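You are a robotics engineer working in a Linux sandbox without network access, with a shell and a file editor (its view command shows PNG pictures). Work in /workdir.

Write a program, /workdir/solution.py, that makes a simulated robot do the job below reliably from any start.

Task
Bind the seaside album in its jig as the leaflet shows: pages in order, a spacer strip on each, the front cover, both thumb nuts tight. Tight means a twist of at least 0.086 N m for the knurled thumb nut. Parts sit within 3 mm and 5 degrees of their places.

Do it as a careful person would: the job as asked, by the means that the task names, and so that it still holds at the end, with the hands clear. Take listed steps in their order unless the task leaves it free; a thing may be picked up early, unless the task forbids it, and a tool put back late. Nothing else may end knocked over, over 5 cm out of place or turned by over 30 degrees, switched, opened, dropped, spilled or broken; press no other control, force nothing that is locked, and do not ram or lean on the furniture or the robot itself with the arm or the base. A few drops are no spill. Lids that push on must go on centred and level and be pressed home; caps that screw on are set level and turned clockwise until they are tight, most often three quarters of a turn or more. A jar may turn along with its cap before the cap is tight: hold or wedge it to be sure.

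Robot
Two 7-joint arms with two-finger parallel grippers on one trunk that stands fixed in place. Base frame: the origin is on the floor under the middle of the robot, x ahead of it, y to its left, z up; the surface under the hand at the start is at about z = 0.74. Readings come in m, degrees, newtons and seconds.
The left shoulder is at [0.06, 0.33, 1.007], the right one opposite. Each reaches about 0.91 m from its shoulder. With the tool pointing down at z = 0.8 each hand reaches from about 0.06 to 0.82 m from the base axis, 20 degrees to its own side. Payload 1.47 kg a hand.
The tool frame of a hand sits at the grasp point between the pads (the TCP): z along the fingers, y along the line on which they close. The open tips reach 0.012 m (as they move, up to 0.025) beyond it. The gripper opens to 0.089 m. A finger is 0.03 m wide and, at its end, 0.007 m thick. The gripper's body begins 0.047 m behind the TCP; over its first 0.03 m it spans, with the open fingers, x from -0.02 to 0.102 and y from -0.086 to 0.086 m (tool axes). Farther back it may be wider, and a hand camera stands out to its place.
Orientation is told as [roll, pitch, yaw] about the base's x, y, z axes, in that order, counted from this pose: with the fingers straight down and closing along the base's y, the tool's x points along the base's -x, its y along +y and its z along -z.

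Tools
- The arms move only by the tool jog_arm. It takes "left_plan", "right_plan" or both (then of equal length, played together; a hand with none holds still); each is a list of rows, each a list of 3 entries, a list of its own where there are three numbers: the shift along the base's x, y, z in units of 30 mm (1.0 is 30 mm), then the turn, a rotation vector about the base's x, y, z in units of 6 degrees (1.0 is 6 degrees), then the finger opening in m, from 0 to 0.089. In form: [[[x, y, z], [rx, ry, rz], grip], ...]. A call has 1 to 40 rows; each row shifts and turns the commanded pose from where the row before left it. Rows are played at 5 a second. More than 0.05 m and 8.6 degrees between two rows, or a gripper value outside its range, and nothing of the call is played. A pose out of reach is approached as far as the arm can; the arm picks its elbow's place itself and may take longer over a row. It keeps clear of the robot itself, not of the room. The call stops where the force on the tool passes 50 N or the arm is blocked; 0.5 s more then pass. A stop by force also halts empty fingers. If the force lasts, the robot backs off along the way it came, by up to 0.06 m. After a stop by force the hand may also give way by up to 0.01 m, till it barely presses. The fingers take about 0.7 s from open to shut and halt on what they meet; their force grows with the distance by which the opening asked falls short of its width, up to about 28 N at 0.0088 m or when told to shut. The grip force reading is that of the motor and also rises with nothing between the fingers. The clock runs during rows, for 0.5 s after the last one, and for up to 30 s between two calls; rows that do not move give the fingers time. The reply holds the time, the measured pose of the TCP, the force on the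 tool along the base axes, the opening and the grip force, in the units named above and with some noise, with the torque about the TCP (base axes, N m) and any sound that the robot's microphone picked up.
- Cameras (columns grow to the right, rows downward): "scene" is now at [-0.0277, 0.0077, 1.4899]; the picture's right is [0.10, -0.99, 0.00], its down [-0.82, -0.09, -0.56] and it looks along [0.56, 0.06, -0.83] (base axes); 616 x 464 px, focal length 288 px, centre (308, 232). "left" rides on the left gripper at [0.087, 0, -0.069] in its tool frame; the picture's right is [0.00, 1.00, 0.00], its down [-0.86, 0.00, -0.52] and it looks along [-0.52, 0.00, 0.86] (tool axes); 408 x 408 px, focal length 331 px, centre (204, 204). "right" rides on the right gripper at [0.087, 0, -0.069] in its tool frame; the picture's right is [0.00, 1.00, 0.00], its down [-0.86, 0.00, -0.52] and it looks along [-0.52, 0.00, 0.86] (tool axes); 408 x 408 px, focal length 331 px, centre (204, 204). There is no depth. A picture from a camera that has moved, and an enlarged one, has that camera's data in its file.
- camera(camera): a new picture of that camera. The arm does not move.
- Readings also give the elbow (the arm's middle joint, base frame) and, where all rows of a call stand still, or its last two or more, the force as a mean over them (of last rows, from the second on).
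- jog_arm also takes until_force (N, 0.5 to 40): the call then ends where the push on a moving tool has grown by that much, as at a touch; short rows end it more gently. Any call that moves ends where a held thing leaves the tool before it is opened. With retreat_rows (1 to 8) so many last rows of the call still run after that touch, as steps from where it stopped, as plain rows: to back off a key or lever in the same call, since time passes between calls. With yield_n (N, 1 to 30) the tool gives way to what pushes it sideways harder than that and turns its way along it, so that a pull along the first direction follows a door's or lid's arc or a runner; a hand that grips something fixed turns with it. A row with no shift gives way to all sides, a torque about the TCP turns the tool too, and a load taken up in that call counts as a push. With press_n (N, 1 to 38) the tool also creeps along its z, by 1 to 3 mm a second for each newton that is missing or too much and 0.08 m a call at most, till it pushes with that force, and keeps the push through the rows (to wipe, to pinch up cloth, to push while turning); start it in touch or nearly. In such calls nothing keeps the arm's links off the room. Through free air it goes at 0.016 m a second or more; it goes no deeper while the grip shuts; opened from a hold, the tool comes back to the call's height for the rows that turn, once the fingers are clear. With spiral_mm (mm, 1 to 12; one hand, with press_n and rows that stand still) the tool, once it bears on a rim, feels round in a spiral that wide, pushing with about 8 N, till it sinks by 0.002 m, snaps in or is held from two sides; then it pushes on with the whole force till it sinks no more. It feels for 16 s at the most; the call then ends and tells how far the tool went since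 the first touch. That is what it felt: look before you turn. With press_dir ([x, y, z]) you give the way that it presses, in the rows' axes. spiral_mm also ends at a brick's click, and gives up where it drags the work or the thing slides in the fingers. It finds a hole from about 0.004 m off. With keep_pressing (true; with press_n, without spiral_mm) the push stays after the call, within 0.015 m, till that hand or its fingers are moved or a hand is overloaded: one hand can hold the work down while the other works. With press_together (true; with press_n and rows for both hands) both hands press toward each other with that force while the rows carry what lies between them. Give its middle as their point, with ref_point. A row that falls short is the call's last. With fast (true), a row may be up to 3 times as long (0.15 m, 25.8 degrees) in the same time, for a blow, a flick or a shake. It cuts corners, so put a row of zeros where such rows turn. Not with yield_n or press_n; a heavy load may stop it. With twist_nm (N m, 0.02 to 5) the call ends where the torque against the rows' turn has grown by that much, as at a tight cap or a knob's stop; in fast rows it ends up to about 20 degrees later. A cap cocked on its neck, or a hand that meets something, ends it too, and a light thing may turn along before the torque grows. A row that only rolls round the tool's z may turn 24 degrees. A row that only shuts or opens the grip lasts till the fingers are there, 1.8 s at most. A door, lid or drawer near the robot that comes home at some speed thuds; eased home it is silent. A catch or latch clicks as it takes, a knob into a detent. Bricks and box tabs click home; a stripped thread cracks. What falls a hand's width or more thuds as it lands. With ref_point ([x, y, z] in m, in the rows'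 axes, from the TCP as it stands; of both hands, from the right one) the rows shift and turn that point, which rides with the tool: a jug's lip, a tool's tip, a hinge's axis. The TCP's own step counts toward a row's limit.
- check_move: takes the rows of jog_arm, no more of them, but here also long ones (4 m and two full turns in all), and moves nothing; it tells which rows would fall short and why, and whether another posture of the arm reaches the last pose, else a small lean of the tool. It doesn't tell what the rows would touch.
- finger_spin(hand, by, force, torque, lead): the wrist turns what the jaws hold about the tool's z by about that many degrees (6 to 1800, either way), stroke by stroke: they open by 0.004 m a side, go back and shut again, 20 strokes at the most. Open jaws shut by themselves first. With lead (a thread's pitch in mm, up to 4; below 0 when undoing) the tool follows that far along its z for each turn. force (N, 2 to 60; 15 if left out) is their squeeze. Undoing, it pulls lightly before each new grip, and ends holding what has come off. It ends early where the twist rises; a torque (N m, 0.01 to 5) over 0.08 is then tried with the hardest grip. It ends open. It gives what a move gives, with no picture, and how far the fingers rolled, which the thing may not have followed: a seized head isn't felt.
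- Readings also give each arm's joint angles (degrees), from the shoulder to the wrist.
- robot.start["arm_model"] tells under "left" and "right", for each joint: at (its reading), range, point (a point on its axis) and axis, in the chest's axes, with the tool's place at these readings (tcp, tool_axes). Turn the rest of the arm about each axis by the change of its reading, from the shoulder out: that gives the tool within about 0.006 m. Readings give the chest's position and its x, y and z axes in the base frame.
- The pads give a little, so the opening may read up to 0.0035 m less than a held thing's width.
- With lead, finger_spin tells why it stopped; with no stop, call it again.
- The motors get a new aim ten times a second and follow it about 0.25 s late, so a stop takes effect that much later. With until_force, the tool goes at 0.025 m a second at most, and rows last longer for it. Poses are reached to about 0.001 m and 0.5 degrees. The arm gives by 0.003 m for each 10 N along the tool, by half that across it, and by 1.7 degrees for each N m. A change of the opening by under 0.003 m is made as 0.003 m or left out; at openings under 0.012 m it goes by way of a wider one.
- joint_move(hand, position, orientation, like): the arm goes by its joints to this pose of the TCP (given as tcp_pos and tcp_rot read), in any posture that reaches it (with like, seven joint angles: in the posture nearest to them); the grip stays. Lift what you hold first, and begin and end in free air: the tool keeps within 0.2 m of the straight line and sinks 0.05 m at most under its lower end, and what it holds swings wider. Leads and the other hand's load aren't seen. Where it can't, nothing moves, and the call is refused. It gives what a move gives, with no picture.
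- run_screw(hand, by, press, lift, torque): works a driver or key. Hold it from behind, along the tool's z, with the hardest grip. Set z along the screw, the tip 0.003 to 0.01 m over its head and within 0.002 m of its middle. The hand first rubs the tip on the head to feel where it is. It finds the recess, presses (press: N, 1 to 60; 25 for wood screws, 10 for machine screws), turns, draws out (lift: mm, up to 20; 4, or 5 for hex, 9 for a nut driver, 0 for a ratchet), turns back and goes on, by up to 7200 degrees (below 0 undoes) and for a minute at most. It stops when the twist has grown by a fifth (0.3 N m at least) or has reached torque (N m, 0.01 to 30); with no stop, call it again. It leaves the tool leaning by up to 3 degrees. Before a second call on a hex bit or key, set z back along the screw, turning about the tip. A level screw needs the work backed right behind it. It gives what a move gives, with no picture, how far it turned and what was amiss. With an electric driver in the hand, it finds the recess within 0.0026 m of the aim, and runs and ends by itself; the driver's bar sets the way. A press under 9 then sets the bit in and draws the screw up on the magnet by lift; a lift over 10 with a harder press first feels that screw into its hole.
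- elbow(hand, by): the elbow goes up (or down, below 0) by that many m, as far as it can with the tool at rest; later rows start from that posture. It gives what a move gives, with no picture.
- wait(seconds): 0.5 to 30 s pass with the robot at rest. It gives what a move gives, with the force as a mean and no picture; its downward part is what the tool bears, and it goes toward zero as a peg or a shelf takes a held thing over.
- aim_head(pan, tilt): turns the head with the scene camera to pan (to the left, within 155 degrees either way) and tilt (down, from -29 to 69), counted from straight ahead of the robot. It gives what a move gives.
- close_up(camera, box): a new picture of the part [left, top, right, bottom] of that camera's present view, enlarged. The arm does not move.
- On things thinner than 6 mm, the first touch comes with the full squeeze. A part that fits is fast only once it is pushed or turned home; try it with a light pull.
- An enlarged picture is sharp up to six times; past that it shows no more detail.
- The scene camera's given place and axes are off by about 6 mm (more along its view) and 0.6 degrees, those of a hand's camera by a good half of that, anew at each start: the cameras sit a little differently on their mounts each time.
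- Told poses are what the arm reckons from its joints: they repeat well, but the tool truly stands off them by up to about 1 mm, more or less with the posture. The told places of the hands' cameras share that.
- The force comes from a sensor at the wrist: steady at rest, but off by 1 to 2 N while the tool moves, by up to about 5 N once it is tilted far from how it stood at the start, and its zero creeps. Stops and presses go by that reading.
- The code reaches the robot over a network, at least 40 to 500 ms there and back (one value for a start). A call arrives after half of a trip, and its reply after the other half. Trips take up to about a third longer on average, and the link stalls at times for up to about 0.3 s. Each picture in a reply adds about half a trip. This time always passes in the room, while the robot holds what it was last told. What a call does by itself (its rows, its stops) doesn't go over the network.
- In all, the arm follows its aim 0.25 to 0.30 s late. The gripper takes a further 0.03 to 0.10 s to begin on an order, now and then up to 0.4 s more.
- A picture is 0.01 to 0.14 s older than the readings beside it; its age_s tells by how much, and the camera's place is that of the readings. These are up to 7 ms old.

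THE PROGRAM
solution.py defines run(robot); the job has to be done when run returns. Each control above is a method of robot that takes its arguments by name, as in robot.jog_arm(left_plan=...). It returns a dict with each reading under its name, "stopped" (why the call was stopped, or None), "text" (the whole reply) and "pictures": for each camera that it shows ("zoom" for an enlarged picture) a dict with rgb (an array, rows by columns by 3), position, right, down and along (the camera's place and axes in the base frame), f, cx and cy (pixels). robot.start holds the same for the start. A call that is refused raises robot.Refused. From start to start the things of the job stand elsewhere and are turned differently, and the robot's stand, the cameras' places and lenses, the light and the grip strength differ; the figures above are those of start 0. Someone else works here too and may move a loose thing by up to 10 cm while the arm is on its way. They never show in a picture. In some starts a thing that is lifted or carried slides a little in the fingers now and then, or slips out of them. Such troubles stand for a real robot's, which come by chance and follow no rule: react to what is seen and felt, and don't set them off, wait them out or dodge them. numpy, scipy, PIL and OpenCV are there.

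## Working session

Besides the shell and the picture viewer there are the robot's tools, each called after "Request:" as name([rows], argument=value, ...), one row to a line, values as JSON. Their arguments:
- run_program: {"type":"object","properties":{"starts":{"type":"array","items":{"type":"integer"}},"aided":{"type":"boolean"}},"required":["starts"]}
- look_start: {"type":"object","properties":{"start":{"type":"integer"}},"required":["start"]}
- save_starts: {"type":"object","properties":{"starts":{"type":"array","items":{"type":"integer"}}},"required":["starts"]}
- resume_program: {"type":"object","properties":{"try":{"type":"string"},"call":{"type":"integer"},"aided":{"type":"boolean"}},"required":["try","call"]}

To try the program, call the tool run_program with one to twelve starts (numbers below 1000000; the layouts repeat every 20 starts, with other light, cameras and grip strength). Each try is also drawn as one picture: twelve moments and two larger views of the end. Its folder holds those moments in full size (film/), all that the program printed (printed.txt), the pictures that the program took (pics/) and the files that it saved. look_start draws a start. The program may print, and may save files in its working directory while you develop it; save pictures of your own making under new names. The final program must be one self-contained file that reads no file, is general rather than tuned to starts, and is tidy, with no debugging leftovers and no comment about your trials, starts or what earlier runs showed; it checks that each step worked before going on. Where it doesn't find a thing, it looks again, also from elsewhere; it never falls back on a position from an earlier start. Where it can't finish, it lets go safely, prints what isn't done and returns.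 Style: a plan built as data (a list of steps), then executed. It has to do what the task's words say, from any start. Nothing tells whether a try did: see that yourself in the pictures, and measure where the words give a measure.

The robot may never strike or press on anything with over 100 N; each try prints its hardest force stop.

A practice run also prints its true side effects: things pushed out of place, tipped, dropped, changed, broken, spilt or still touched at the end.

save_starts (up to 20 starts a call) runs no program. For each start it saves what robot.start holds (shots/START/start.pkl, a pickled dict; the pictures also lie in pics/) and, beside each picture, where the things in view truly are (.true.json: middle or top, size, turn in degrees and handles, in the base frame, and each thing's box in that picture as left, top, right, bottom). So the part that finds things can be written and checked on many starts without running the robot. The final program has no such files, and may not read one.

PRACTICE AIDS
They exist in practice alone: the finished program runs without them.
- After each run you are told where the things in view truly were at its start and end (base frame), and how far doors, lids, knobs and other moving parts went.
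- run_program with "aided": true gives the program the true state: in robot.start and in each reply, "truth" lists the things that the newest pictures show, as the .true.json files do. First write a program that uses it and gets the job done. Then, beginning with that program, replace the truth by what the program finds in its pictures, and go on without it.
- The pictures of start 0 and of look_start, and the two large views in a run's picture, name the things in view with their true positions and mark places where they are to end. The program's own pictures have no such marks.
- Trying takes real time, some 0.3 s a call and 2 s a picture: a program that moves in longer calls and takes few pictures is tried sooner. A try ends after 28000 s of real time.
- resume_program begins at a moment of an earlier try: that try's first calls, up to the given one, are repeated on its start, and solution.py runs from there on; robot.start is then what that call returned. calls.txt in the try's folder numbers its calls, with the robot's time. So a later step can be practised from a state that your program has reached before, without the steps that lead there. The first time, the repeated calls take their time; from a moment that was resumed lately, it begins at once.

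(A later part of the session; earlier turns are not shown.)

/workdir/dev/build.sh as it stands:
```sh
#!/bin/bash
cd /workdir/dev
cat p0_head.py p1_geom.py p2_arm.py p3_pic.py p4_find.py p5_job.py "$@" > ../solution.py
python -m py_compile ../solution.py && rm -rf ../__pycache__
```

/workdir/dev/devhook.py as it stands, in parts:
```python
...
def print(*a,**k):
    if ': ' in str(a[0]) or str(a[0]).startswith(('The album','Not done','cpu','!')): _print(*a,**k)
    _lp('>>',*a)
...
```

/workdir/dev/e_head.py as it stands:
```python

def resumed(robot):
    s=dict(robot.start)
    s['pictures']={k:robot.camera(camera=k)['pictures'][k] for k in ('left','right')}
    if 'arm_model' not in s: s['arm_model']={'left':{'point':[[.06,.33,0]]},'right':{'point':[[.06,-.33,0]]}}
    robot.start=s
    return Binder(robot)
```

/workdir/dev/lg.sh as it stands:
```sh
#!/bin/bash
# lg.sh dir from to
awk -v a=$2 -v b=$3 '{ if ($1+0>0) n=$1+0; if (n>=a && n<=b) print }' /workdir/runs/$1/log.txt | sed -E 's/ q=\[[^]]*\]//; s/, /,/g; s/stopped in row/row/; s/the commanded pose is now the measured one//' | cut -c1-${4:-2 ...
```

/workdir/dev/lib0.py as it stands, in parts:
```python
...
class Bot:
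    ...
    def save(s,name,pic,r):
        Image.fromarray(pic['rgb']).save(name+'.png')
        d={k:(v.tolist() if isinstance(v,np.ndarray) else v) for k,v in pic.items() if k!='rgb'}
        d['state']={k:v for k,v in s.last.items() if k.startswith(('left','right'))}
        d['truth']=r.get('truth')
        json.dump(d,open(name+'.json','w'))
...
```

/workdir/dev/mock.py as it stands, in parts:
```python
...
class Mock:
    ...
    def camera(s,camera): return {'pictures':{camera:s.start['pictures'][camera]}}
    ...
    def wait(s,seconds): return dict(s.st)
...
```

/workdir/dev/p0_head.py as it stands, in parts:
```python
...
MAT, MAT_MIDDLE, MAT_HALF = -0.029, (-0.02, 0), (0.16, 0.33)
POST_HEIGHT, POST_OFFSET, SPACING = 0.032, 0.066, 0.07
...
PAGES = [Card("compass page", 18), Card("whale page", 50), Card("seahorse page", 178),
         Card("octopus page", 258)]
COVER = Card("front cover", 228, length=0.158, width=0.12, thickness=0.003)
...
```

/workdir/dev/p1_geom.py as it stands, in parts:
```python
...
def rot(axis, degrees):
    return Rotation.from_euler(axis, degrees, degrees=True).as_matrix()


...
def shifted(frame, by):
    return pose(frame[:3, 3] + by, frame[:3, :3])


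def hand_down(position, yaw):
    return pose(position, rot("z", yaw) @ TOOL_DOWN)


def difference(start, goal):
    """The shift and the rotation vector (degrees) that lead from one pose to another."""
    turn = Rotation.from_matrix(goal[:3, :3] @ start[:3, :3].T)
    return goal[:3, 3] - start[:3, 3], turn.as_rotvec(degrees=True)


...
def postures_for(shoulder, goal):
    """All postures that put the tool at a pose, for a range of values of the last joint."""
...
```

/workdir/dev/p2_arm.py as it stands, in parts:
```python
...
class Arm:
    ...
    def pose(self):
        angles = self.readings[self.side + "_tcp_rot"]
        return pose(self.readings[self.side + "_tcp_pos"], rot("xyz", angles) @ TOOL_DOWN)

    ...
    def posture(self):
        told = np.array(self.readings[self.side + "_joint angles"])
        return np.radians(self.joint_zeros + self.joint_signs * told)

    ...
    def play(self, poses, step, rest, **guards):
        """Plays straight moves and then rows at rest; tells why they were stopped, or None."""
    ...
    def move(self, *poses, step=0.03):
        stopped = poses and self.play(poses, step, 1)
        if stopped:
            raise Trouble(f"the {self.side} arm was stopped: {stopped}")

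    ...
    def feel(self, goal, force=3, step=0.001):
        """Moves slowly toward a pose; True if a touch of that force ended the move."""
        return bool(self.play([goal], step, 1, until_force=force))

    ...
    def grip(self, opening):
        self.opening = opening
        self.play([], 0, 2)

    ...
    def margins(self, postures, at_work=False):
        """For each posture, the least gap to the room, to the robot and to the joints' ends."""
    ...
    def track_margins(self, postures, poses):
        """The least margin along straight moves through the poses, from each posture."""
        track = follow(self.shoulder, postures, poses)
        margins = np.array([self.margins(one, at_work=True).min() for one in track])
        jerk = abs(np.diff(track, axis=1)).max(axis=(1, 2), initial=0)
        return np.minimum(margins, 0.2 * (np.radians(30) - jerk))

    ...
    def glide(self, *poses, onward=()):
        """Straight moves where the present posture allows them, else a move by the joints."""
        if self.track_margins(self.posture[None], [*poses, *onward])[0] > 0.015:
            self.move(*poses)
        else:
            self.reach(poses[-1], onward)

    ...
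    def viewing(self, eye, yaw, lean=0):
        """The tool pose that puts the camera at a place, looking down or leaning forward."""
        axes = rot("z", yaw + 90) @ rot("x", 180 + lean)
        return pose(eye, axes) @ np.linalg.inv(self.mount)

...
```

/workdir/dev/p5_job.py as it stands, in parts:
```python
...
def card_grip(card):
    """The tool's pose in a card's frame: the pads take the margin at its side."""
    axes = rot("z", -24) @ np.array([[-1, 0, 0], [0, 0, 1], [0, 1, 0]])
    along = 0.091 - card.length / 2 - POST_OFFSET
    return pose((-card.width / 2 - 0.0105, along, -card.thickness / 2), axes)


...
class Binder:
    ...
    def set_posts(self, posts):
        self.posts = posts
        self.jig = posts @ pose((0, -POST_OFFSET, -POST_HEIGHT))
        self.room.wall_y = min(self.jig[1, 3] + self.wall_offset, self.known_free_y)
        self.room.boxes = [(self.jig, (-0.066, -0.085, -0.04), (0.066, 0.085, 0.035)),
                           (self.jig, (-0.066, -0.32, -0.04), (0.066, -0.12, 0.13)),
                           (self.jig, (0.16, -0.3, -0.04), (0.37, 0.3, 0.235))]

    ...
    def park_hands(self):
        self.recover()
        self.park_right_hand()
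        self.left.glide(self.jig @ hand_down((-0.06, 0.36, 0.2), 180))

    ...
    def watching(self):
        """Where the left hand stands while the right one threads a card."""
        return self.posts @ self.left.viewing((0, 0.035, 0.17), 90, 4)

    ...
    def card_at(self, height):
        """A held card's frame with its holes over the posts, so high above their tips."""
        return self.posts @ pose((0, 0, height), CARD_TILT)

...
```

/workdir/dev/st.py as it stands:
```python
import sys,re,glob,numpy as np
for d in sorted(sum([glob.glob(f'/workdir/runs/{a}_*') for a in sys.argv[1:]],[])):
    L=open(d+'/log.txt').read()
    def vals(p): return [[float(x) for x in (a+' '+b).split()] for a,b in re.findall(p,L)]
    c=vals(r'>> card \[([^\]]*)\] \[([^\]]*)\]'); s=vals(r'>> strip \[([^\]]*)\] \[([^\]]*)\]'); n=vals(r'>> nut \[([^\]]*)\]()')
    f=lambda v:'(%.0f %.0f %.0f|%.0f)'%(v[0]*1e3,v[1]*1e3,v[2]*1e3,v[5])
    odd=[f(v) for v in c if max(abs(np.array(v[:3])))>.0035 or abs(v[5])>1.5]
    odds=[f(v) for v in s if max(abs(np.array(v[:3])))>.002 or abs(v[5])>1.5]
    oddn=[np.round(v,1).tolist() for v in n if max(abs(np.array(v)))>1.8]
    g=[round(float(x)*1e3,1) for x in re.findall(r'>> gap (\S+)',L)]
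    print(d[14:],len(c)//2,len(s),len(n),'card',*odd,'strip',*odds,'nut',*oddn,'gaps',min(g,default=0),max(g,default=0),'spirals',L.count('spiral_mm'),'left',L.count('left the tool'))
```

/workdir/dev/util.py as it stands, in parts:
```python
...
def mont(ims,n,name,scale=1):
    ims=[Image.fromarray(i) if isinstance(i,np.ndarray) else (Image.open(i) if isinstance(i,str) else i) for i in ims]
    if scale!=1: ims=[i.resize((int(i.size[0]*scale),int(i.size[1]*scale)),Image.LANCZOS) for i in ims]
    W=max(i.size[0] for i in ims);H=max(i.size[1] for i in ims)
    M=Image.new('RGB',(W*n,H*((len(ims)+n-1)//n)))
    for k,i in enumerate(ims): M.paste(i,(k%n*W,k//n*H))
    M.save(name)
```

View /workdir/view/a.png

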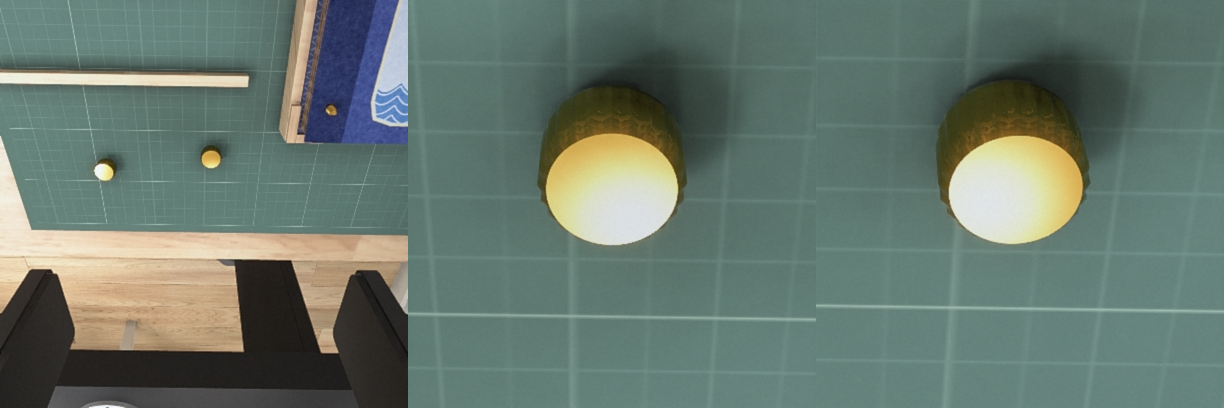

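```bash
cd /workdir/dev; python st.py 015 019 021 026 027; ls /workdir/runs/029_start3007 /workdir/runs/028_start3004; ./lg.sh 029_start3007 0 40 330; ./lg.sh 027_start3007 226 236 330; ./lg.sh 027_start3004 158 166 330; ./lg.sh 026_start3018 131 138 330
```

```text
015_start1002 5 5 0 card (4 0 -0|-1) strip nut gaps 0 0 spirals 0 left 0
015_start1003 5 5 2 card strip nut gaps 0 0 spirals 1 left 0
015_start1006 1 2 0 card strip nut gaps 0 0 spirals 0 left 0
015_start1007 5 5 2 card strip nut gaps 0 0 spirals 0 left 0
015_start1011 0 0 0 card strip nut gaps 0 0 spirals 0 left 0
015_start1014 1 1 0 card strip nut gaps 0 0 spirals 0 left 0
015_start1015 5 4 0 card strip nut gaps 0 0 spirals 0 left 0
015_start1018 0 0 0 card strip nut gaps 0 0 spirals 0 left 0
019_start1026 4 3 0 card strip nut gaps 0 0 spirals 0 left 0
019_start2012 1 0 0 card strip nut gaps 0 0 spirals 0 left 0
019_start2015 4 4 0 card strip nut gaps 0 0 spirals 0 left 0
019_start2023 5 3 0 card strip nut gaps 0 0 spirals 0 left 0
021_start1026 5 4 2 card (1 -0 -1|2) strip nut gaps 0 0 spirals 2 left 0
021_start2012 5 4 0 card (-3 13 -3|4) strip nut gaps 0 0 spirals 1 left 0
021_start2015 5 4 0 card strip nut gaps 0 0 spirals 1 left 0
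021_start2023 5 4 0 card strip nut gaps 0 0 spirals 4 left 0
026_start3000 5 4 2 card (-1 4 -1|4) strip nut gaps -1.2 -0.1 spirals 2 left 0
026_start3003 7 4 2 card strip nut gaps -0.8 0.1 spirals 2 left 0
026_start3006 5 4 2 card strip nut gaps -0.8 0.0 spirals 1 left 0
026_start3010 5 4 2 card strip nut gaps -0.3 1.2 spirals 7 left 0
026_start3012 5 4 2 card strip nut gaps -1.2 -0.2 spirals 1 left 0
026_start3018 2 1 0 card strip nut gaps -0.4 -0.2 spirals 2 left 2
027_start3001 5 4 2 card strip nut gaps -0.9 -0.1 spirals 2 left 0
027_start3002 5 4 2 card strip nut gaps -1.0 -0.1 spirals 3 left 0
027_start3004 2 2 0 card (2 2 -1|2) strip nut gaps -0.5 0.1 spirals 0 left 2
027_start3007 3 3 0 card (-2 5 -2|4) (0 18 -5|2) strip nut gaps -1.0 -0.4 spirals 0 left 2
027_start3008 6 4 2 card strip nut gaps -0.9 0.2 spirals 4 left 0
027_start3011 5 4 2 card (-4 8 -3|7) (-2 4 -2|4) strip (0 2 0|-2) nut gaps -1.1 0.3 spirals 4 left 0
027_start3014 5 4 2 card strip nut gaps -1.2 -0.3 spirals 4 left 0
027_start3015 5 4 0 card (-0 10 -3|-0) (-3 3 -1|4) strip nut gaps -0.9 0.2 spirals 6 left 0
027_start3016 6 4 2 card (4 -2 -1|0) (4 -2 -2|0) strip nut gaps -0.9 0.2 spirals 2 left 0
027_start3019 5 4 2 card strip nut gaps -1.5 -0.6 spirals 2 left 0
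027_start3038 5 4 2 card (1 2 -2|2) (1 15 -4|-1) (-2 9 -3|7) strip (-1 -0 0|-2) nut gaps -0.7 0.2 spirals 6 left 0
027_start3040 5 4 2 card (-1 5 -2|3) (-1 4 -1|4) strip nut gaps -0.8 0.2 spirals 4 left 0
/workdir/runs/028_start3004:
calls.txt
film
film.png
log.txt
p007.json
p007.png
p008.json
p008.png
pics
printed.txt
solution.py

/workdir/runs/029_start3007:
calls.txt
film
film.png
log.txt
p007.json
p007.png
p008.json
p008.png
pics
printed.txt
solution.py
1 jog_a r t=430.5 p=[0.3472,-0.1513,0.813] r=[0.0,-24.4,0.1] F=[-0.3,0.4,0.8] T=[-0.05,0.04,-0.02] w=0.018 g=0.0 {'until_force': 3.5} STOP row 18 (right hand): touch 
2 jog_a r t=431.8 p=[0.3476,-0.1483,0.814] r=[0.5,-24.4,0.2] F=[0.8,4.2,0.6] T=[0.12,0.07,-0.01] w=0.0047 g=26.3   
3 jog_a r t=433.6 p=[0.3475,-0.1489,0.8284] r=[0.6,-24.3,0.2] F=[0.0,4.4,-1.4] T=[0.19,0.11,0.05] w=0.0047 g=26.5 {'until_force': 15}  
4 jog_a r t=435.9 p=[0.3471,-0.1508,0.9942] r=[0.6,-24.4,-0.1] F=[0.4,0.5,-0.2] T=[-0.06,0.08,-0.03] w=0.0047 g=26.3   
5 jog_a r t=438.8 p=[0.3467,0.0364,0.9381] r=[78.2,-5.2,-23.4] F=[0.5,0.1,0.2] T=[-0.08,0.06,0.06] w=0.0047 g=26.4   
6 jog_a r t=440.6 p=[0.3501,0.0424,0.8579] r=[81.7,-4.0,-24.1] F=[-0.5,-10.8,13.4] T=[1.77,-0.04,0.1] w=0.0236 g=26.4   
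7 camera left 
8 camera right 
>> cpu 0.3
226 jog_a r t=424.4 p=[0.3144,-0.1477,0.9465] r=[0.5,-24.3,0.4] F=[0.6,0.5,0.2] T=[-0.05,0.07,-0.03] w=0.018 g=0.0   
227 jog_a r t=426.1 p=[0.3144,-0.1474,0.8466] r=[0.5,-24.3,0.4] F=[0.5,0.5,0.4] T=[-0.05,0.08,-0.02] w=0.018 g=0.1   
228 jog_a r t=429.8 p=[0.3304,-0.1497,0.8106] r=[0.5,-24.3,0.5] F=[0.5,0.5,0.3] T=[-0.06,0.07,-0.03] w=0.018 g=0.1 {'until_force': 3.5}  
229 jog_a r t=431.2 p=[0.3305,-0.1495,0.8107] r=[0.6,-24.3,0.4] F=[0.6,1.2,0.3] T=[-0.04,0.07,-0.05] w=0.0019 g=24.1   
230 jog_a r t=432.9 p=[0.3311,-0.1493,0.8261] r=[0.6,-24.3,0.4] F=[0.6,0.5,-0.1] T=[-0.04,0.1,-0.03] w=0.0019 g=23.6 {'until_force': 15}  
231 jog_a r t=435.3 p=[0.3296,-0.1491,0.9908] r=[0.9,-24.6,1.0] F=[0.5,0.5,-0.2] T=[-0.05,0.1,-0.02] w=0.0019 g=24.3   
232 jog_a r t=438.2 p=[0.3332,0.0368,0.9366] r=[78.7,-5.8,-23.5] F=[0.5,0.3,0.0] T=[-0.07,0.06,0.06] w=0.0019 g=24.7   
233 jog_a r t=439.9 p=[0.3322,0.0459,0.8374] r=[79.0,-5.7,-23.5] F=[0.3,0.2,0.4] T=[-0.06,0.04,0.04] w=0.0 g=22.2  STOP row 6 (right hand): the held thing left the tool;  
>> page 4: the right arm was stopped: row 6 (right hand): the held thing left the tool; 
234 jog_a r t=444.1 p=[0.33,-0.1503,0.9907] r=[0.7,-24.3,0.3] F=[0.4,0.4,0.2] T=[-0.04,0.06,-0.02] w=0.0 g=22.8   
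235 jog_a r t=445.4 p=[0.33,-0.1501,0.9907] r=[0.7,-24.3,0.3] F=[0.4,0.5,0.2] T=[-0.06,0.06,-0.03] w=0.018 g=0.1   
236 jog_a r t=446.6 p=[0.33,-0.1501,0.9907] r=[0.7,-24.3,0.3] F=[0.4,0.5,0.2] T=[-0.06,0.06,-0.03] w=0.018 g=0.1   
158 jog_a r t=272.6 p=[0.3128,-0.2897,0.946] r=[0.2,-24.0,-0.3] F=[0.2,-0.6,0.1] T=[0.08,0.03,0.04] w=0.018 g=0.0   
159 jog_a r t=274.3 p=[0.3133,-0.2886,0.8466] r=[0.2,-24.0,-0.3] F=[-0.2,-0.2,0.2] T=[0.02,-0.02,0.02] w=0.018 g=0.1   
160 jog_a r t=277.9 p=[0.3281,-0.2882,0.8098] r=[0.2,-24.0,-0.3] F=[0.0,-0.7,0.3] T=[0.09,0.02,0.05] w=0.018 g=0.1 {'until_force': 3.5}  
161 jog_a r t=279.3 p=[0.3281,-0.2878,0.8098] r=[0.4,-24.0,-0.3] F=[0.0,1.0,0.4] T=[0.19,0.05,0.1] w=0.002 g=23.7   
162 jog_a r t=280.9 p=[0.3281,-0.2878,0.8253] r=[0.2,-23.9,-0.3] F=[0.0,-0.3,-0.7] T=[0.14,0.04,0.08] w=0.002 g=24.0 {'until_force': 15}  
163 jog_a r t=283.1 p=[0.3281,-0.2887,0.9898] r=[0.8,-24.0,-0.5] F=[-0.2,-0.9,-0.3] T=[0.12,0.0,0.06] w=0.002 g=23.9   
164 jog_a r t=285.0 p=[0.3308,-0.1336,0.9612] r=[46.6,-17.2,-17.4] F=[0.2,-0.6,0.4] T=[0.02,0.04,0.06] w=0.0 g=22.6  STOP row 7 (right hand): the held thing left the tool;  
>> page 3: the right arm was stopped: row 7 (right hand): the held thing left the tool; 
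165 jog_a r t=287.4 p=[0.3287,-0.2879,0.9906] r=[0.5,-24.0,-0.4] F=[-0.2,-0.5,0.2] T=[0.07,-0.02,0.05] w=0.0 g=23.0   
166 jog_a r t=288.7 p=[0.3287,-0.2878,0.9905] r=[0.4,-24.0,-0.4] F=[-0.1,-0.4,0.2] T=[0.06,0.0,0.04] w=0.018 g=0.1   
131 jog_a l t=232.3 p=[0.5203,0.1222,0.7948] r=[0.0,-0.3,-180.0] F=[0.4,0.1,-0.5] T=[-0.02,0.07,-0.01] w=0.0343 g=0.0   
132 jog_a l t=234.0 p=[0.521,0.1222,0.7818] r=[0.0,-0.3,-180.0] F=[0.5,0.0,-0.4] T=[0.01,0.07,0.0] w=0.0339 g=0.0 {'until_force': 3.5}  
133 jog_a l t=235.4 p=[0.521,0.1222,0.7819] r=[0.1,-0.3,-180.0] F=[0.4,-0.1,-0.4] T=[0.02,0.08,0.0] w=0.0199 g=18.6   
134 jog_a l t=237.0 p=[0.5207,0.1219,0.7978] r=[0.1,-0.2,-180.0] F=[0.6,0.3,-0.6] T=[-0.05,0.09,0.0] w=0.0199 g=18.5 {'until_force': 15}  
135 jog_a l t=238.4 p=[0.5208,0.1222,0.8575] r=[0.0,-0.3,-180.0] F=[0.3,0.1,-0.5] T=[-0.01,0.05,-0.01] w=0.0199 g=18.6   
136 jog_a l t=240.2 p=[0.5009,-0.0028,0.8452] r=[0.4,-0.4,-179.9] F=[0.9,0.1,-0.5] T=[-0.01,0.13,0.0] w=0.0164 g=0.0  STOP row 7 (left hand): the held thing left the tool;  
>> strip 2: the left arm was stopped: row 7 (left hand): the held thing left the tool; 
137 jog_a l t=242.3 p=[0.5212,0.1222,0.8578] r=[0.1,-0.3,-179.9] F=[0.3,0.1,-0.5] T=[-0.01,0.05,-0.01] w=0.0164 g=0.3   
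138 jog_a l t=243.5 p=[0.5213,0.1222,0.8577] r=[0.1,-0.3,-179.9] F=[0.4,0.0,-0.4] T=[0.01,0.07,0.0] w=0.0343 g=0.0   
```

```bash
cd /workdir/dev; ls /workdir/runs/029_start3007/film /workdir/runs/027_start3004/film; cat /workdir/runs/027_start3004/printed.txt | head; python -c "
from util import *
import glob
f=sorted(glob.glob('/workdir/runs/029_start3007/film/*'))
print(Image.open(f[0]).size)
mont(f[6:12],3,'/workdir/view/a.png',0.8)"
```

```text
/workdir/runs/027_start3004/film:
00_0s.png
01_11s.png
02_32s.png
03_56s.png
04_74s.png
05_103s.png
06_124s.png
07_164s.png
08_193s.png
09_240s.png
10_281s.png
11_331s.png

/workdir/runs/029_start3007/film:
00_0s.png
01_27s.png
02_43s.png
03_66s.png
04_89s.png
05_122s.png
06_146s.png
07_190s.png
08_240s.png
09_306s.png
10_362s.png
11_441s.png
page 3: the right arm was stopped: stopped in row 7 (right hand): the held thing left the tool; the commanded pose is now the measured one
page 3: the rack's slots do not show
page 3: the rack's slots do not show
page 3: the rack's slots do not show
Not done: page 3, seating page 3, strip 3, seating strip 3, page 4, seating page 4, strip 4, seating strip 4, the front cover, seating the front cover, screwing on the far nut, screwing on the near nut, tightening the far nut, tightening the near nut, taking the hands away
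cpu 10.6
(640, 400)
```

View /workdir/view/a.png

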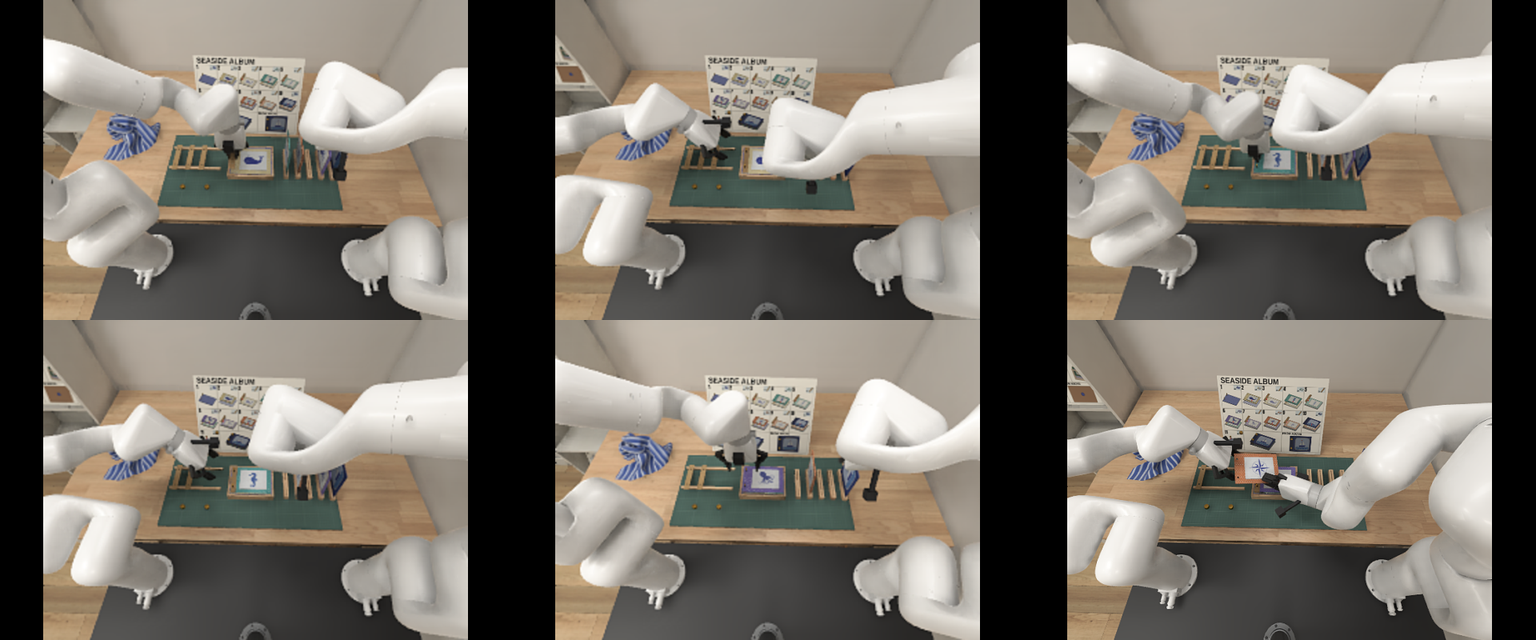

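```bash
cd /workdir/dev; ./lg.sh 028_start3004 0 40 250; cat > e9.py <<'EOF'

def run(robot):
    job=Binder.__new__(Binder)
    rd=dict(robot.start)
    class A(Arm):
        def __init__(s,side): s.robot,s.side,s.readings=robot,side,rd; s.aim=s.pose; s.opening=0; s.trail=[]; s.way_out=[]
    R=A('right'); x,y=R.pose[:2,3]
    J=(.4,-.02) if y<-.2 else (.4,.03)
    job.posts=pose((J[0],J[1]+.066,.81)); card=PAGES[0]
    hold=card_grip(card)
    try:
        robot.camera(camera='right')
        top=shifted(R.pose,(0,0,.25))
        R.move(top,step=.025); robot.camera(camera='right')
        goal=job.card_at(0.20) @ pose((0, -0.08, 0)) @ hold
        s,t=difference(top,goal)
        for k in (.33,.66,1):
            R.move(pose(top[:3,3]+s*k,Rotation.from_rotvec(t*k,degrees=True).as_matrix()@top[:3,:3]),step=.025); robot.camera(camera='right')
        robot.wait(seconds=3); robot.camera(camera='right')
    except Trouble as t: print('! ',t)
    robot.camera(camera='scene')
EOF
./build.sh e_head.py e9.py devhook.py
```

```text
1 jog_a r t=278.4 p=[0.346,-0.2883,0.8123] r=[0.2,-24.1,-0.3] F=[-0.3,-0.8,0.6] T=[0.11,-0.01,0.04] w=0.018 g=0.0 {'until_force': 3.5} STOP row 18 (right hand): touch 
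2 jog_a r t=279.9 p=[0.3461,-0.2871,0.8126] r=[0.5,-24.1,-0.2] F=[-0.4,1.8,0.9] T=[0.22,-0.01,0.16] w=0.0049 g=25.7   
3 jog_a r t=281.5 p=[0.3455,-0.2873,0.8263] r=[0.5,-24.0,-0.2] F=[0.3,2.0,-1.5] T=[0.25,0.06,0.17] w=0.0049 g=26.0 {'until_force': 15}  
4 jog_a r t=283.7 p=[0.3457,-0.2888,0.9936] r=[0.4,-24.1,-0.3] F=[0.3,-0.6,-0.5] T=[0.08,0.04,0.05] w=0.0049 g=26.2   
5 jog_a r t=286.9 p=[0.3488,-0.0136,0.9374] r=[78.3,-5.4,-23.2] F=[0.2,-0.1,-0.7] T=[0.02,0.01,0.02] w=0.0049 g=26.1   
6 jog_a r t=287.9 p=[0.3484,-0.0127,0.9297] r=[78.1,-5.4,-23.2] F=[-0.4,-0.3,0.0] T=[-0.04,0.05,-0.01] w=0.0049 g=26.5  STOP row 2 (right hand): the force on the tool passed its limit at 50 N (the readings are from after the stop);  
>> !  the right arm was stopped: row 2 (right hand): the force on the tool passed its limit at 50 N (the readings are from after the stop); 
7 camera left 
8 camera right 
>> cpu 0.3
```

Request:
resume_program(try="027_start3004", call=162)

```text
start 3004: the program ran to its end; ended at 294 s after 12 calls; force stops 0; side effects: album page octopus is still touched; picture: runs/030_start3004/film.png
truly, at the start (base frame, m): whale album page middle [0.4, -0.24, 0.825], turned 90.0 degrees; spacer strip middle [0.42, 0.12, 0.762], turned -90.0 degrees; seahorse album page middle [0.4, -0.152, 0.825], turned 90.0 degrees; spacer strip middle [0.42, 0.172, 0.762], turned -90.0 degrees; octopus album page middle [0.4, -0.284, 0.825], turned 90.0 degrees; spacer strip middle [0.42, 0.224, 0.762], turned -90.0 degrees; compass album page middle [0.4, -0.196, 0.825], turned 90.0 degrees; spacer strip middle [0.42, 0.276, 0.762], turned -90.0 degrees; album front cover middle [0.4, -0.331, 0.828], turned -3.0 degrees; knurled thumb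 nut middle [0.295, 0.14, 0.755], turned 90.0 degrees; knurled thumb nut middle [0.295, 0.22, 0.755], turned 90.0 degrees; album back cover middle [0.4, -0.02, 0.792], turned -90.0 degrees; album project board middle [0.38, -0.02, 0.76], turned -90.0 degrees; album leaflet middle [0.659, 0.016, 0.873], turned -92.0 degrees
truly, at the end (base frame, m): whale album page middle [0.4, -0.02, 0.78], turned -90.0 degrees; spacer strip middle [0.4, 0.045, 0.781], turned -90.0 degrees; seahorse album page middle [0.4, -0.021, 0.785], turned -90.0 degrees; spacer strip middle [0.4, 0.045, 0.786], turned -90.0 degrees; octopus album page middle [0.405, -0.096, 1.043], turned -90.0 degrees; spacer strip middle [0.42, 0.224, 0.762], turned -90.0 degrees; compass album page middle [0.4, -0.196, 0.825], turned 90.0 degrees; spacer strip middle [0.42, 0.276, 0.762], turned -90.0 degrees; album front cover middle [0.4, -0.331, 0.828], turned -3.0 degrees; knurled thumb nut middle [0.295, 0.14, 0.755], turned 90.0 degrees; knurled thumb nut middle [0.295, 0.22, 0.755], turned 90.0 degrees; album back cover middle [0.4, -0.021, 0.792], turned -90.0 degrees; album project board middle [0.38, -0.02, 0.76], turned -90.0 degrees; album leaflet middle [0.659, 0.016, 0.873], turned -92.0 degrees; cotton cloth middle [0.548, 0.519, 0.759], its own corners [[0.62, 0.631, 0.755], [0.523, 0.595, 0.741], [0.414, 0.587, 0.741], [0.594, 0.413, 0.741]], 31% lying open
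cpu 0.9
```

Request:
resume_program(try="027_start3007", call=230)

```text
start 3007: the program ran to its end; ended at 448 s after 12 calls; force stops 0; side effects: album page compass is still touched; picture: runs/031_start3007/film.png
truly, at the start (base frame, m): whale album page middle [0.4, -0.19, 0.825], turned 90.0 degrees; spacer strip middle [0.42, 0.17, 0.762], turned -90.0 degrees; seahorse album page middle [0.4, -0.102, 0.825], turned 90.0 degrees; spacer strip middle [0.42, 0.222, 0.762], turned -90.0 degrees; octopus album page middle [0.4, -0.234, 0.825], turned 90.0 degrees; spacer strip middle [0.42, 0.274, 0.762], turned -90.0 degrees; compass album page middle [0.4, -0.146, 0.825], turned 90.0 degrees; spacer strip middle [0.42, 0.326, 0.762], turned -90.0 degrees; album front cover middle [0.4, -0.281, 0.828], turned -3.0 degrees; knurled thumb nut middle [0.295, 0.19, 0.755], turned 90.0 degrees; knurled thumb nut middle [0.294, 0.28, 0.755], turned 75.0 degrees; album back cover middle [0.4, 0.03, 0.792], turned -90.0 degrees; album project board middle [0.38, 0.03, 0.76], turned -90.0 degrees; album leaflet middle [0.658, 0.047, 0.873], turned -91.0 degrees
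truly, at the end (base frame, m): whale album page middle [0.399, 0.029, 0.78], turned -91.0 degrees; spacer strip middle [0.4, 0.096, 0.781], turned -90.0 degrees; seahorse album page middle [0.4, 0.03, 0.785], turned -91.0 degrees; spacer strip middle [0.4, 0.095, 0.786], turned -90.0 degrees; octopus album page middle [0.4, 0.029, 0.79], turned -90.0 degrees; spacer strip middle [0.4, 0.095, 0.791], turned -90.0 degrees; compass album page middle [0.403, -0.043, 1.041], turned -87.0 degrees; spacer strip middle [0.42, 0.326, 0.762], turned -90.0 degrees; album front cover middle [0.4, -0.281, 0.828], turned -2.0 degrees; knurled thumb nut middle [0.295, 0.19, 0.755], turned 90.0 degrees; knurled thumb nut middle [0.294, 0.28, 0.755], turned 75.0 degrees; album back cover middle [0.4, 0.03, 0.792], turned -90.0 degrees; album project board middle [0.38, 0.03, 0.76], turned -90.0 degrees; album leaflet middle [0.658, 0.047, 0.873], turned -91.0 degrees; cotton cloth middle [0.548, 0.569, 0.759], its own corners [[0.619, 0.681, 0.755], [0.523, 0.645, 0.741], [0.414, 0.637, 0.741], [0.594, 0.463, 0.741]], 31% lying open
cpu 0.8
```

```bash
cd /workdir/dev; ./lg.sh 030_start3004 0 40 150; python -c "
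from util import *
import glob
f=sorted(glob.glob('/workdir/runs/031_start3007/p0*.png'))
mont(f[:6],3,'/workdir/view/a.png',1)"
```

```text
1 camera right 
2 jog_a r t=284.2 p=[0.3285,-0.2887,1.0754] r=[0.2,-23.9,-0.3] F=[-0.1,-0.2,-0.7] T=[0.03,-0.01,0.02] w=0.002 g=24.1   
3 camera right 
4 jog_a r t=286.0 p=[0.3296,-0.2194,1.0627] r=[27.5,-21.3,-11.0] F=[0.0,-0.5,-0.5] T=[0.06,0.02,0.04] w=0.002 g=23.9   
5 camera right 
6 jog_a r t=287.8 p=[0.3303,-0.1522,1.0515] r=[53.4,-15.0,-19.4] F=[0.2,-0.2,-0.2] T=[-0.01,0.07,0.02] w=0.002 g=24.2   
7 camera right 
8 jog_a r t=289.6 p=[0.333,-0.0815,1.0381] r=[78.1,-5.3,-23.4] F=[-0.5,-0.5,-0.2] T=[-0.01,0.03,-0.05] w=0.002 g=23.7   
9 camera right 
10 wait l t=293.4 p=[0.3993,0.1107,0.8724] r=[0.2,35.2,90.0] F=[-2.1,0.5,1.9] T=[0.11,-0.26,0.19] w=0.088 g=0.2 {'seconds': 3}  
11 camera right 
12 camera scene 
>> cpu 0.9
```

View /workdir/view/a.png

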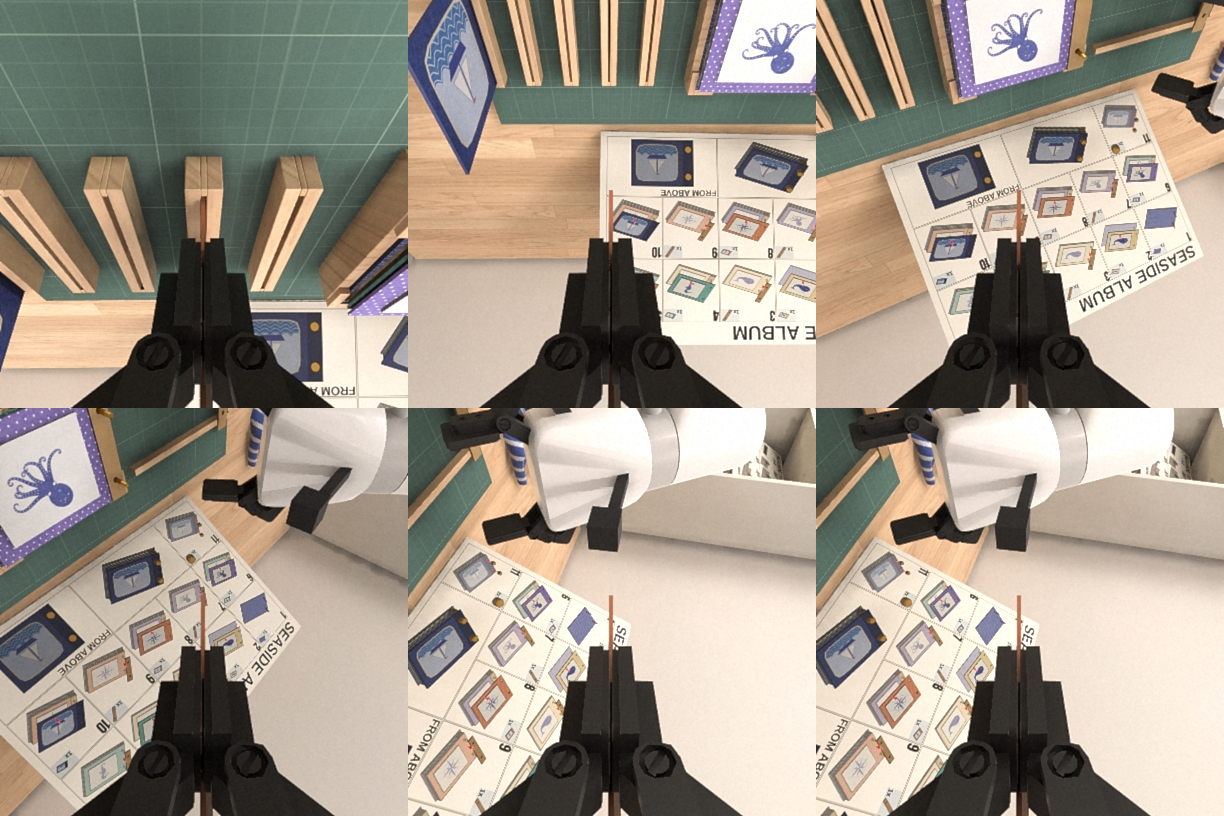

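```bash
cd /workdir/dev; grep -o 'q=\[[^]]*\]' /workdir/runs/028_start3004/log.txt; python -c "
from util import *
import glob
f=sorted(glob.glob('/workdir/runs/028_start3004/film/*'))
print(f[-3:])
mont([f[-1],'/workdir/runs/028_start3004/p007.png','/workdir/runs/028_start3004/p008.png'],3,'/workdir/view/a.png',1)
im=Image.open('/workdir/runs/028_start3004/film.png'); print(im.size); im.crop((0,im.size[1]-520,im.size[0],im.size[1])).save('/workdir/view/b.png')"
```

```text
q=[43, -13, -9, 14, 112, -16, 99]
q=[43, -13, -9, 14, 112, -16, 98]
q=[50, -16, -18, 18, 123, -20, 84]
q=[64, -36, -29, 39, 143, -56, 55]
q=[100, -41, -70, 20, 147, 29, 69]
q=[101, -40, -72, 20, 146, 30, 69]
['/workdir/runs/028_start3004/film/09_215s.png', '/workdir/runs/028_start3004/film/10_253s.png', '/workdir/runs/028_start3004/film/11_288s.png']
(1280, 1000)
```

View /workdir/view/a.png

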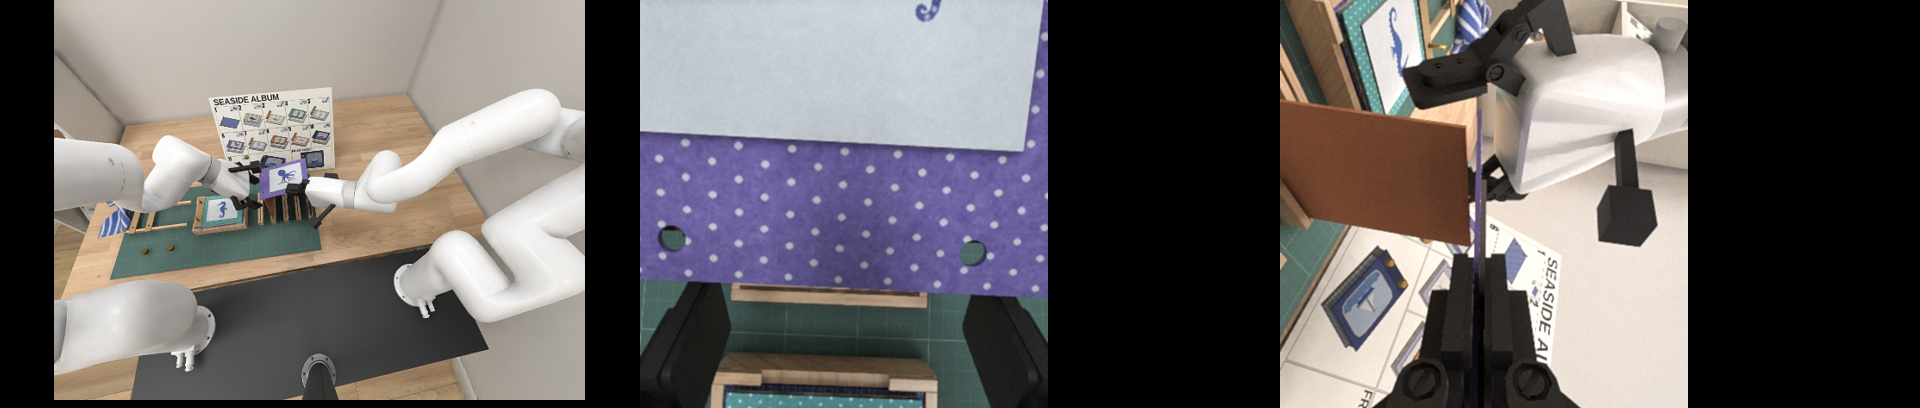

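View /workdir/view/b.png

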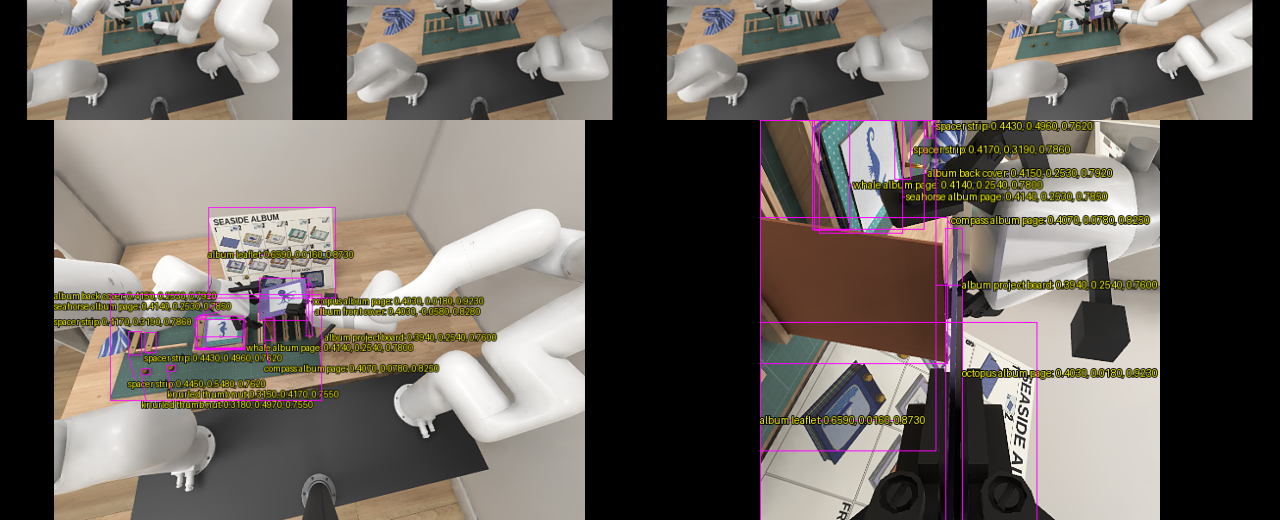

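```bash
cd /workdir/dev; head -20 t6.py; cat > t9.py <<'EOF'
exec(open('t6.py').read().split('for i in (13')[0])
import sys
for lift,arr,back,eye in ((.18,.115,.01,.17),(.26,.15,.03,.33),(.27,.16,.03,.33),(.27,.16,.0,.33),(.24,.15,.01,.33)):
  print(lift,arr,back,eye)
  for J in [(.4,y) for y in (-.02,.03,.08)]+[(.45,.08),(.5,-.07),(.55,.13),(.65,.03)]:
    m=Mock(S,13); b=Binder(m); b.wall_offset=-.64; b.known_free_y=0; b.set_posts(pose((J[0],J[1]+.066,.81))); L,R=b.left,b.right
    b.park_hands(); L.glide(b.watching()); L.glide(b.posts @ L.viewing((0, 0.035, eye), 90, 4)); row=[]
    for k in range(5):
        card=COVER if k==4 else PAGES[0]; hold=card_grip(card); standing = pose((0, card.thickness / 2, card.length / 2 - POST_OFFSET), rot("x", -90))
        grasp=b.jig@pose((0,-.134-.044*k,MAT))@standing@hold
        before, lifted = grasp @ pose((0, 0, -0.04)), shifted(grasp, (0, 0, lift))
        carry = [b.card_at(arr) @ pose((0, -back, 0)) @ hold, b.card_at(0.016) @ hold]
        end=b.card_at(-.008) @ hold; onward=[before, grasp, lifted, *carry, end,shifted(end,(-.025,-.016,0))]; goal=shifted(before, (0, 0, 0.1))
        P=postures_for(R.shoulder,goal); Q=P[R.margins(P,True)>.005]; tm=R.track_margins(Q,onward); row.append(f'{(tm>.005).sum():3d} {tm.max():.3f}')
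    print(J,m.nj,'%.3f'%L.margins(L.posture[None])[0],' | '.join(row))
EOF
time python t9.py
```

```text
exec(open('t5.py').read().split('rng=')[0])
def parts(arm,postures):
    centres = ball_centres(arm.shoulder, postures); first, second = BALL_PAIRS
    own = np.linalg.norm(centres[:, first] - centres[:, second], axis=2)-BALL_RADIUS[first] - BALL_RADIUS[second]
    theirs = ball_centres(arm.other.shoulder, arm.other.posture[None])[0]
    o=np.linalg.norm(centres[:,:,None]-theirs,axis=3)-BALL_RADIUS[:,None]-BALL_RADIUS
    ends = 0.4 * np.minimum(postures - JOINT_LOW, JOINT_HIGH - postures); g=arm.room.gaps(centres,True)
    return {k:(float(round(v.min(),3)),*(int(a) for a in np.unravel_index(v.argmin(),v.shape))) for k,v in dict(own=own,other=o,ends=ends,room=g).items()}
for i in (13,6):
    m=Mock(S,i); b=Binder(m); J=util.jig(i%20); b.wall_offset=-.64; b.set_posts(pose((J[0],J[1]+.066,.81))); L,R=b.left,b.right
    b.park_hands(); L.glide(b.watching()); print(np.degrees(L.posture).round(),np.degrees(R.posture).round())
    for k in range(2):
        card=PAGES[0]; hold=card_grip(card); standing = pose((0, card.thickness / 2, card.length / 2 - POST_OFFSET), rot("x", -90))
        grasp=b.jig@pose((0,-.134-.044*k,MAT))@standing@hold
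        before, lifted = grasp @ pose((0, 0, -0.04)), shifted(grasp, (0, 0, 0.18))
        carry = [b.card_at(0.115) @ pose((0, -0.01, 0)) @ hold, b.card_at(0.016) @ hold]
        end=shifted(b.card_at(-.008) @ hold, (-.04,0,0)); onward=[before, grasp, lifted, *carry, end]; goal=shifted(before, (0, 0, 0.1))
        P=postures_for(R.shoulder,goal); Q=P[R.margins(P,True)>.005]; tm=R.track_margins(Q,onward); print(k,len(Q),(tm>.005).sum())
        for j in np.argsort(-tm)[:7]:
            tr=follow(R.shoulder,Q[j:j+1],onward)[0]; print(np.degrees(Q[j]).round(),np.degrees(tr[-1]).round(),round(tm[j],3),parts(R,tr),np.degrees(abs(np.diff(tr,axis=0)).max()).round(),R.route(R.posture,Q[j]) is not None)
0.18 0.115 0.01 0.17
(0.4, -0.02) 2 0.047  18 0.037 |  23 0.037 |  24 0.037 |  16 0.037 |  15 0.035
(0.4, 0.03) 4 0.047  13 0.037 |  17 0.037 |  24 0.037 |  34 0.037 |  30 0.033
(0.4, 0.08) 2 0.047   1 0.037 |   6 0.037 |  10 0.037 |  14 0.037 |  16 0.025
(0.45, 0.08) 2 0.047   9 0.037 |  32 0.037 |  25 0.037 |  21 0.037 |  25 0.035
(0.5, -0.07) 2 0.047  37 0.037 |  38 0.037 |  43 0.037 |  48 0.037 |  53 0.040
(0.55, 0.13) 2 0.047   6 0.026 |   9 0.024 |  15 0.023 |  22 0.037 |  28 0.040
(0.65, 0.03) 3 0.047  20 0.037 |  24 0.037 |  32 0.037 |  30 0.037 |  37 0.040
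0.26 0.15 0.03 0.33
(0.4, -0.02) 2 0.096  17 0.037 |  19 0.037 |  15 0.037 |  13 0.035 |  10 0.021
(0.4, 0.03) 4 0.096  12 0.037 |  19 0.037 |  27 0.037 |  23 0.032 |  26 0.017
(0.4, 0.08) 2 0.096   8 0.037 |   7 0.037 |  10 0.037 |  15 0.030 |  11 0.012
(0.45, 0.08) 2 0.096  18 0.037 |  28 0.037 |  20 0.037 |  19 0.035 |  15 0.024
(0.5, -0.07) 2 0.096  36 0.037 |  39 0.037 |  43 0.037 |  45 0.037 |  55 0.040
(0.55, 0.13) 2 0.096   3 0.020 |   5 0.020 |  12 0.018 |  22 0.020 |  24 0.040
(0.65, 0.03) 3 0.096  18 0.035 |  38 0.037 |  28 0.037 |  30 0.037 |  35 0.040
0.27 0.16 0.03 0.33
(0.4, -0.02) 2 0.096  14 0.037 |  21 0.037 |  17 0.037 |  12 0.035 |  11 0.022
(0.4, 0.03) 4 0.096  14 0.037 |  19 0.037 |  23 0.037 |  27 0.031 |  26 0.017
(0.4, 0.08) 2 0.096   9 0.036 |   7 0.037 |  11 0.037 |  14 0.028 |  11 0.011
(0.45, 0.08) 2 0.096  18 0.037 |  38 0.037 |  23 0.037 |  17 0.034 |  15 0.021
(0.5, -0.07) 2 0.096  36 0.037 |  39 0.037 |  43 0.037 |  45 0.037 |  51 0.040
(0.55, 0.13) 2 0.096   4 0.019 |   5 0.019 |  14 0.018 |  21 0.020 |  22 0.038
(0.65, 0.03) 3 0.096  16 0.033 |  38 0.037 |  30 0.037 |  30 0.037 |  35 0.040
0.27 0.16 0.0 0.33
(0.4, -0.02) 2 0.096  17 0.037 |  22 0.037 |  20 0.037 |  14 0.037 |  16 0.035
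(0.4, 0.03) 4 0.096  10 0.037 |  14 0.037 |  22 0.037 |  30 0.037 |  30 0.034
(0.4, 0.08) 2 0.096   2 0.037 |   8 0.037 |  13 0.037 |  17 0.037 |  16 0.022
(0.45, 0.08) 2 0.096  16 0.037 |  27 0.037 |  26 0.037 |  22 0.037 |  34 0.031
(0.5, -0.07) 2 0.096  35 0.037 |  40 0.037 |  42 0.037 |  49 0.037 |  54 0.040
(0.55, 0.13) 2 0.096   4 0.025 |   5 0.024 |  16 0.024 |  27 0.022 |  28 0.034
(0.65, 0.03) 3 0.096  25 0.033 |  39 0.037 |  32 0.037 |  30 0.037 |  35 0.040
0.24 0.15 0.01 0.33
(0.4, -0.02) 2 0.096  21 0.037 |  27 0.037 |  21 0.037 |  18 0.036 |  15 0.030
(0.4, 0.03) 4 0.096  12 0.037 |  18 0.037 |  25 0.037 |  31 0.037 |  29 0.029
(0.4, 0.08) 2 0.096   2 0.037 |   6 0.037 |  12 0.037 |  15 0.037 |  14 0.021
(0.45, 0.08) 2 0.096  18 0.037 |  30 0.037 |  27 0.037 |  19 0.037 |  24 0.029
(0.5, -0.07) 2 0.096  35 0.037 |  40 0.037 |  45 0.037 |  48 0.037 |  53 0.040
(0.55, 0.13) 2 0.096   5 0.024 |   6 0.023 |  16 0.021 |  27 0.022 |  24 0.040
(0.65, 0.03) 3 0.096  17 0.037 |  38 0.037 |  30 0.037 |  30 0.037 |  37 0.040
real	1m0.332s
user	1m0.163s
sys	0m0.216s
```

```bash
cd /workdir/dev; cat > e10.py <<'EOF'

def run(robot):
    rd=dict(robot.start)
    class A(Arm):
        def __init__(s,side): s.robot,s.side,s.readings=robot,side,rd; s.aim=s.pose; s.opening=0; s.trail=[]; s.way_out=[]
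    L=A('left')
    L.grip(0)
    L.move(hand_down((.503,.035,.86),180)); robot.camera(camera='left')
    L.move(hand_down((.503,.035,.815),180))
    L.feel(hand_down((.503,.035,.76),180),3,.002); robot.camera(camera='left')
    L.play([shifted(L.aim,(-.05,0,0))],.005,0,press_n=4); robot.camera(camera='left')
    L.play([shifted(L.aim,(-.06,0,0))],.005,0,press_n=4); robot.camera(camera='left')
    L.move(shifted(L.aim,(0,0,.1))); robot.camera(camera='left')
EOF
./build.sh e10.py devhook.py
```

```text
(no output)
```

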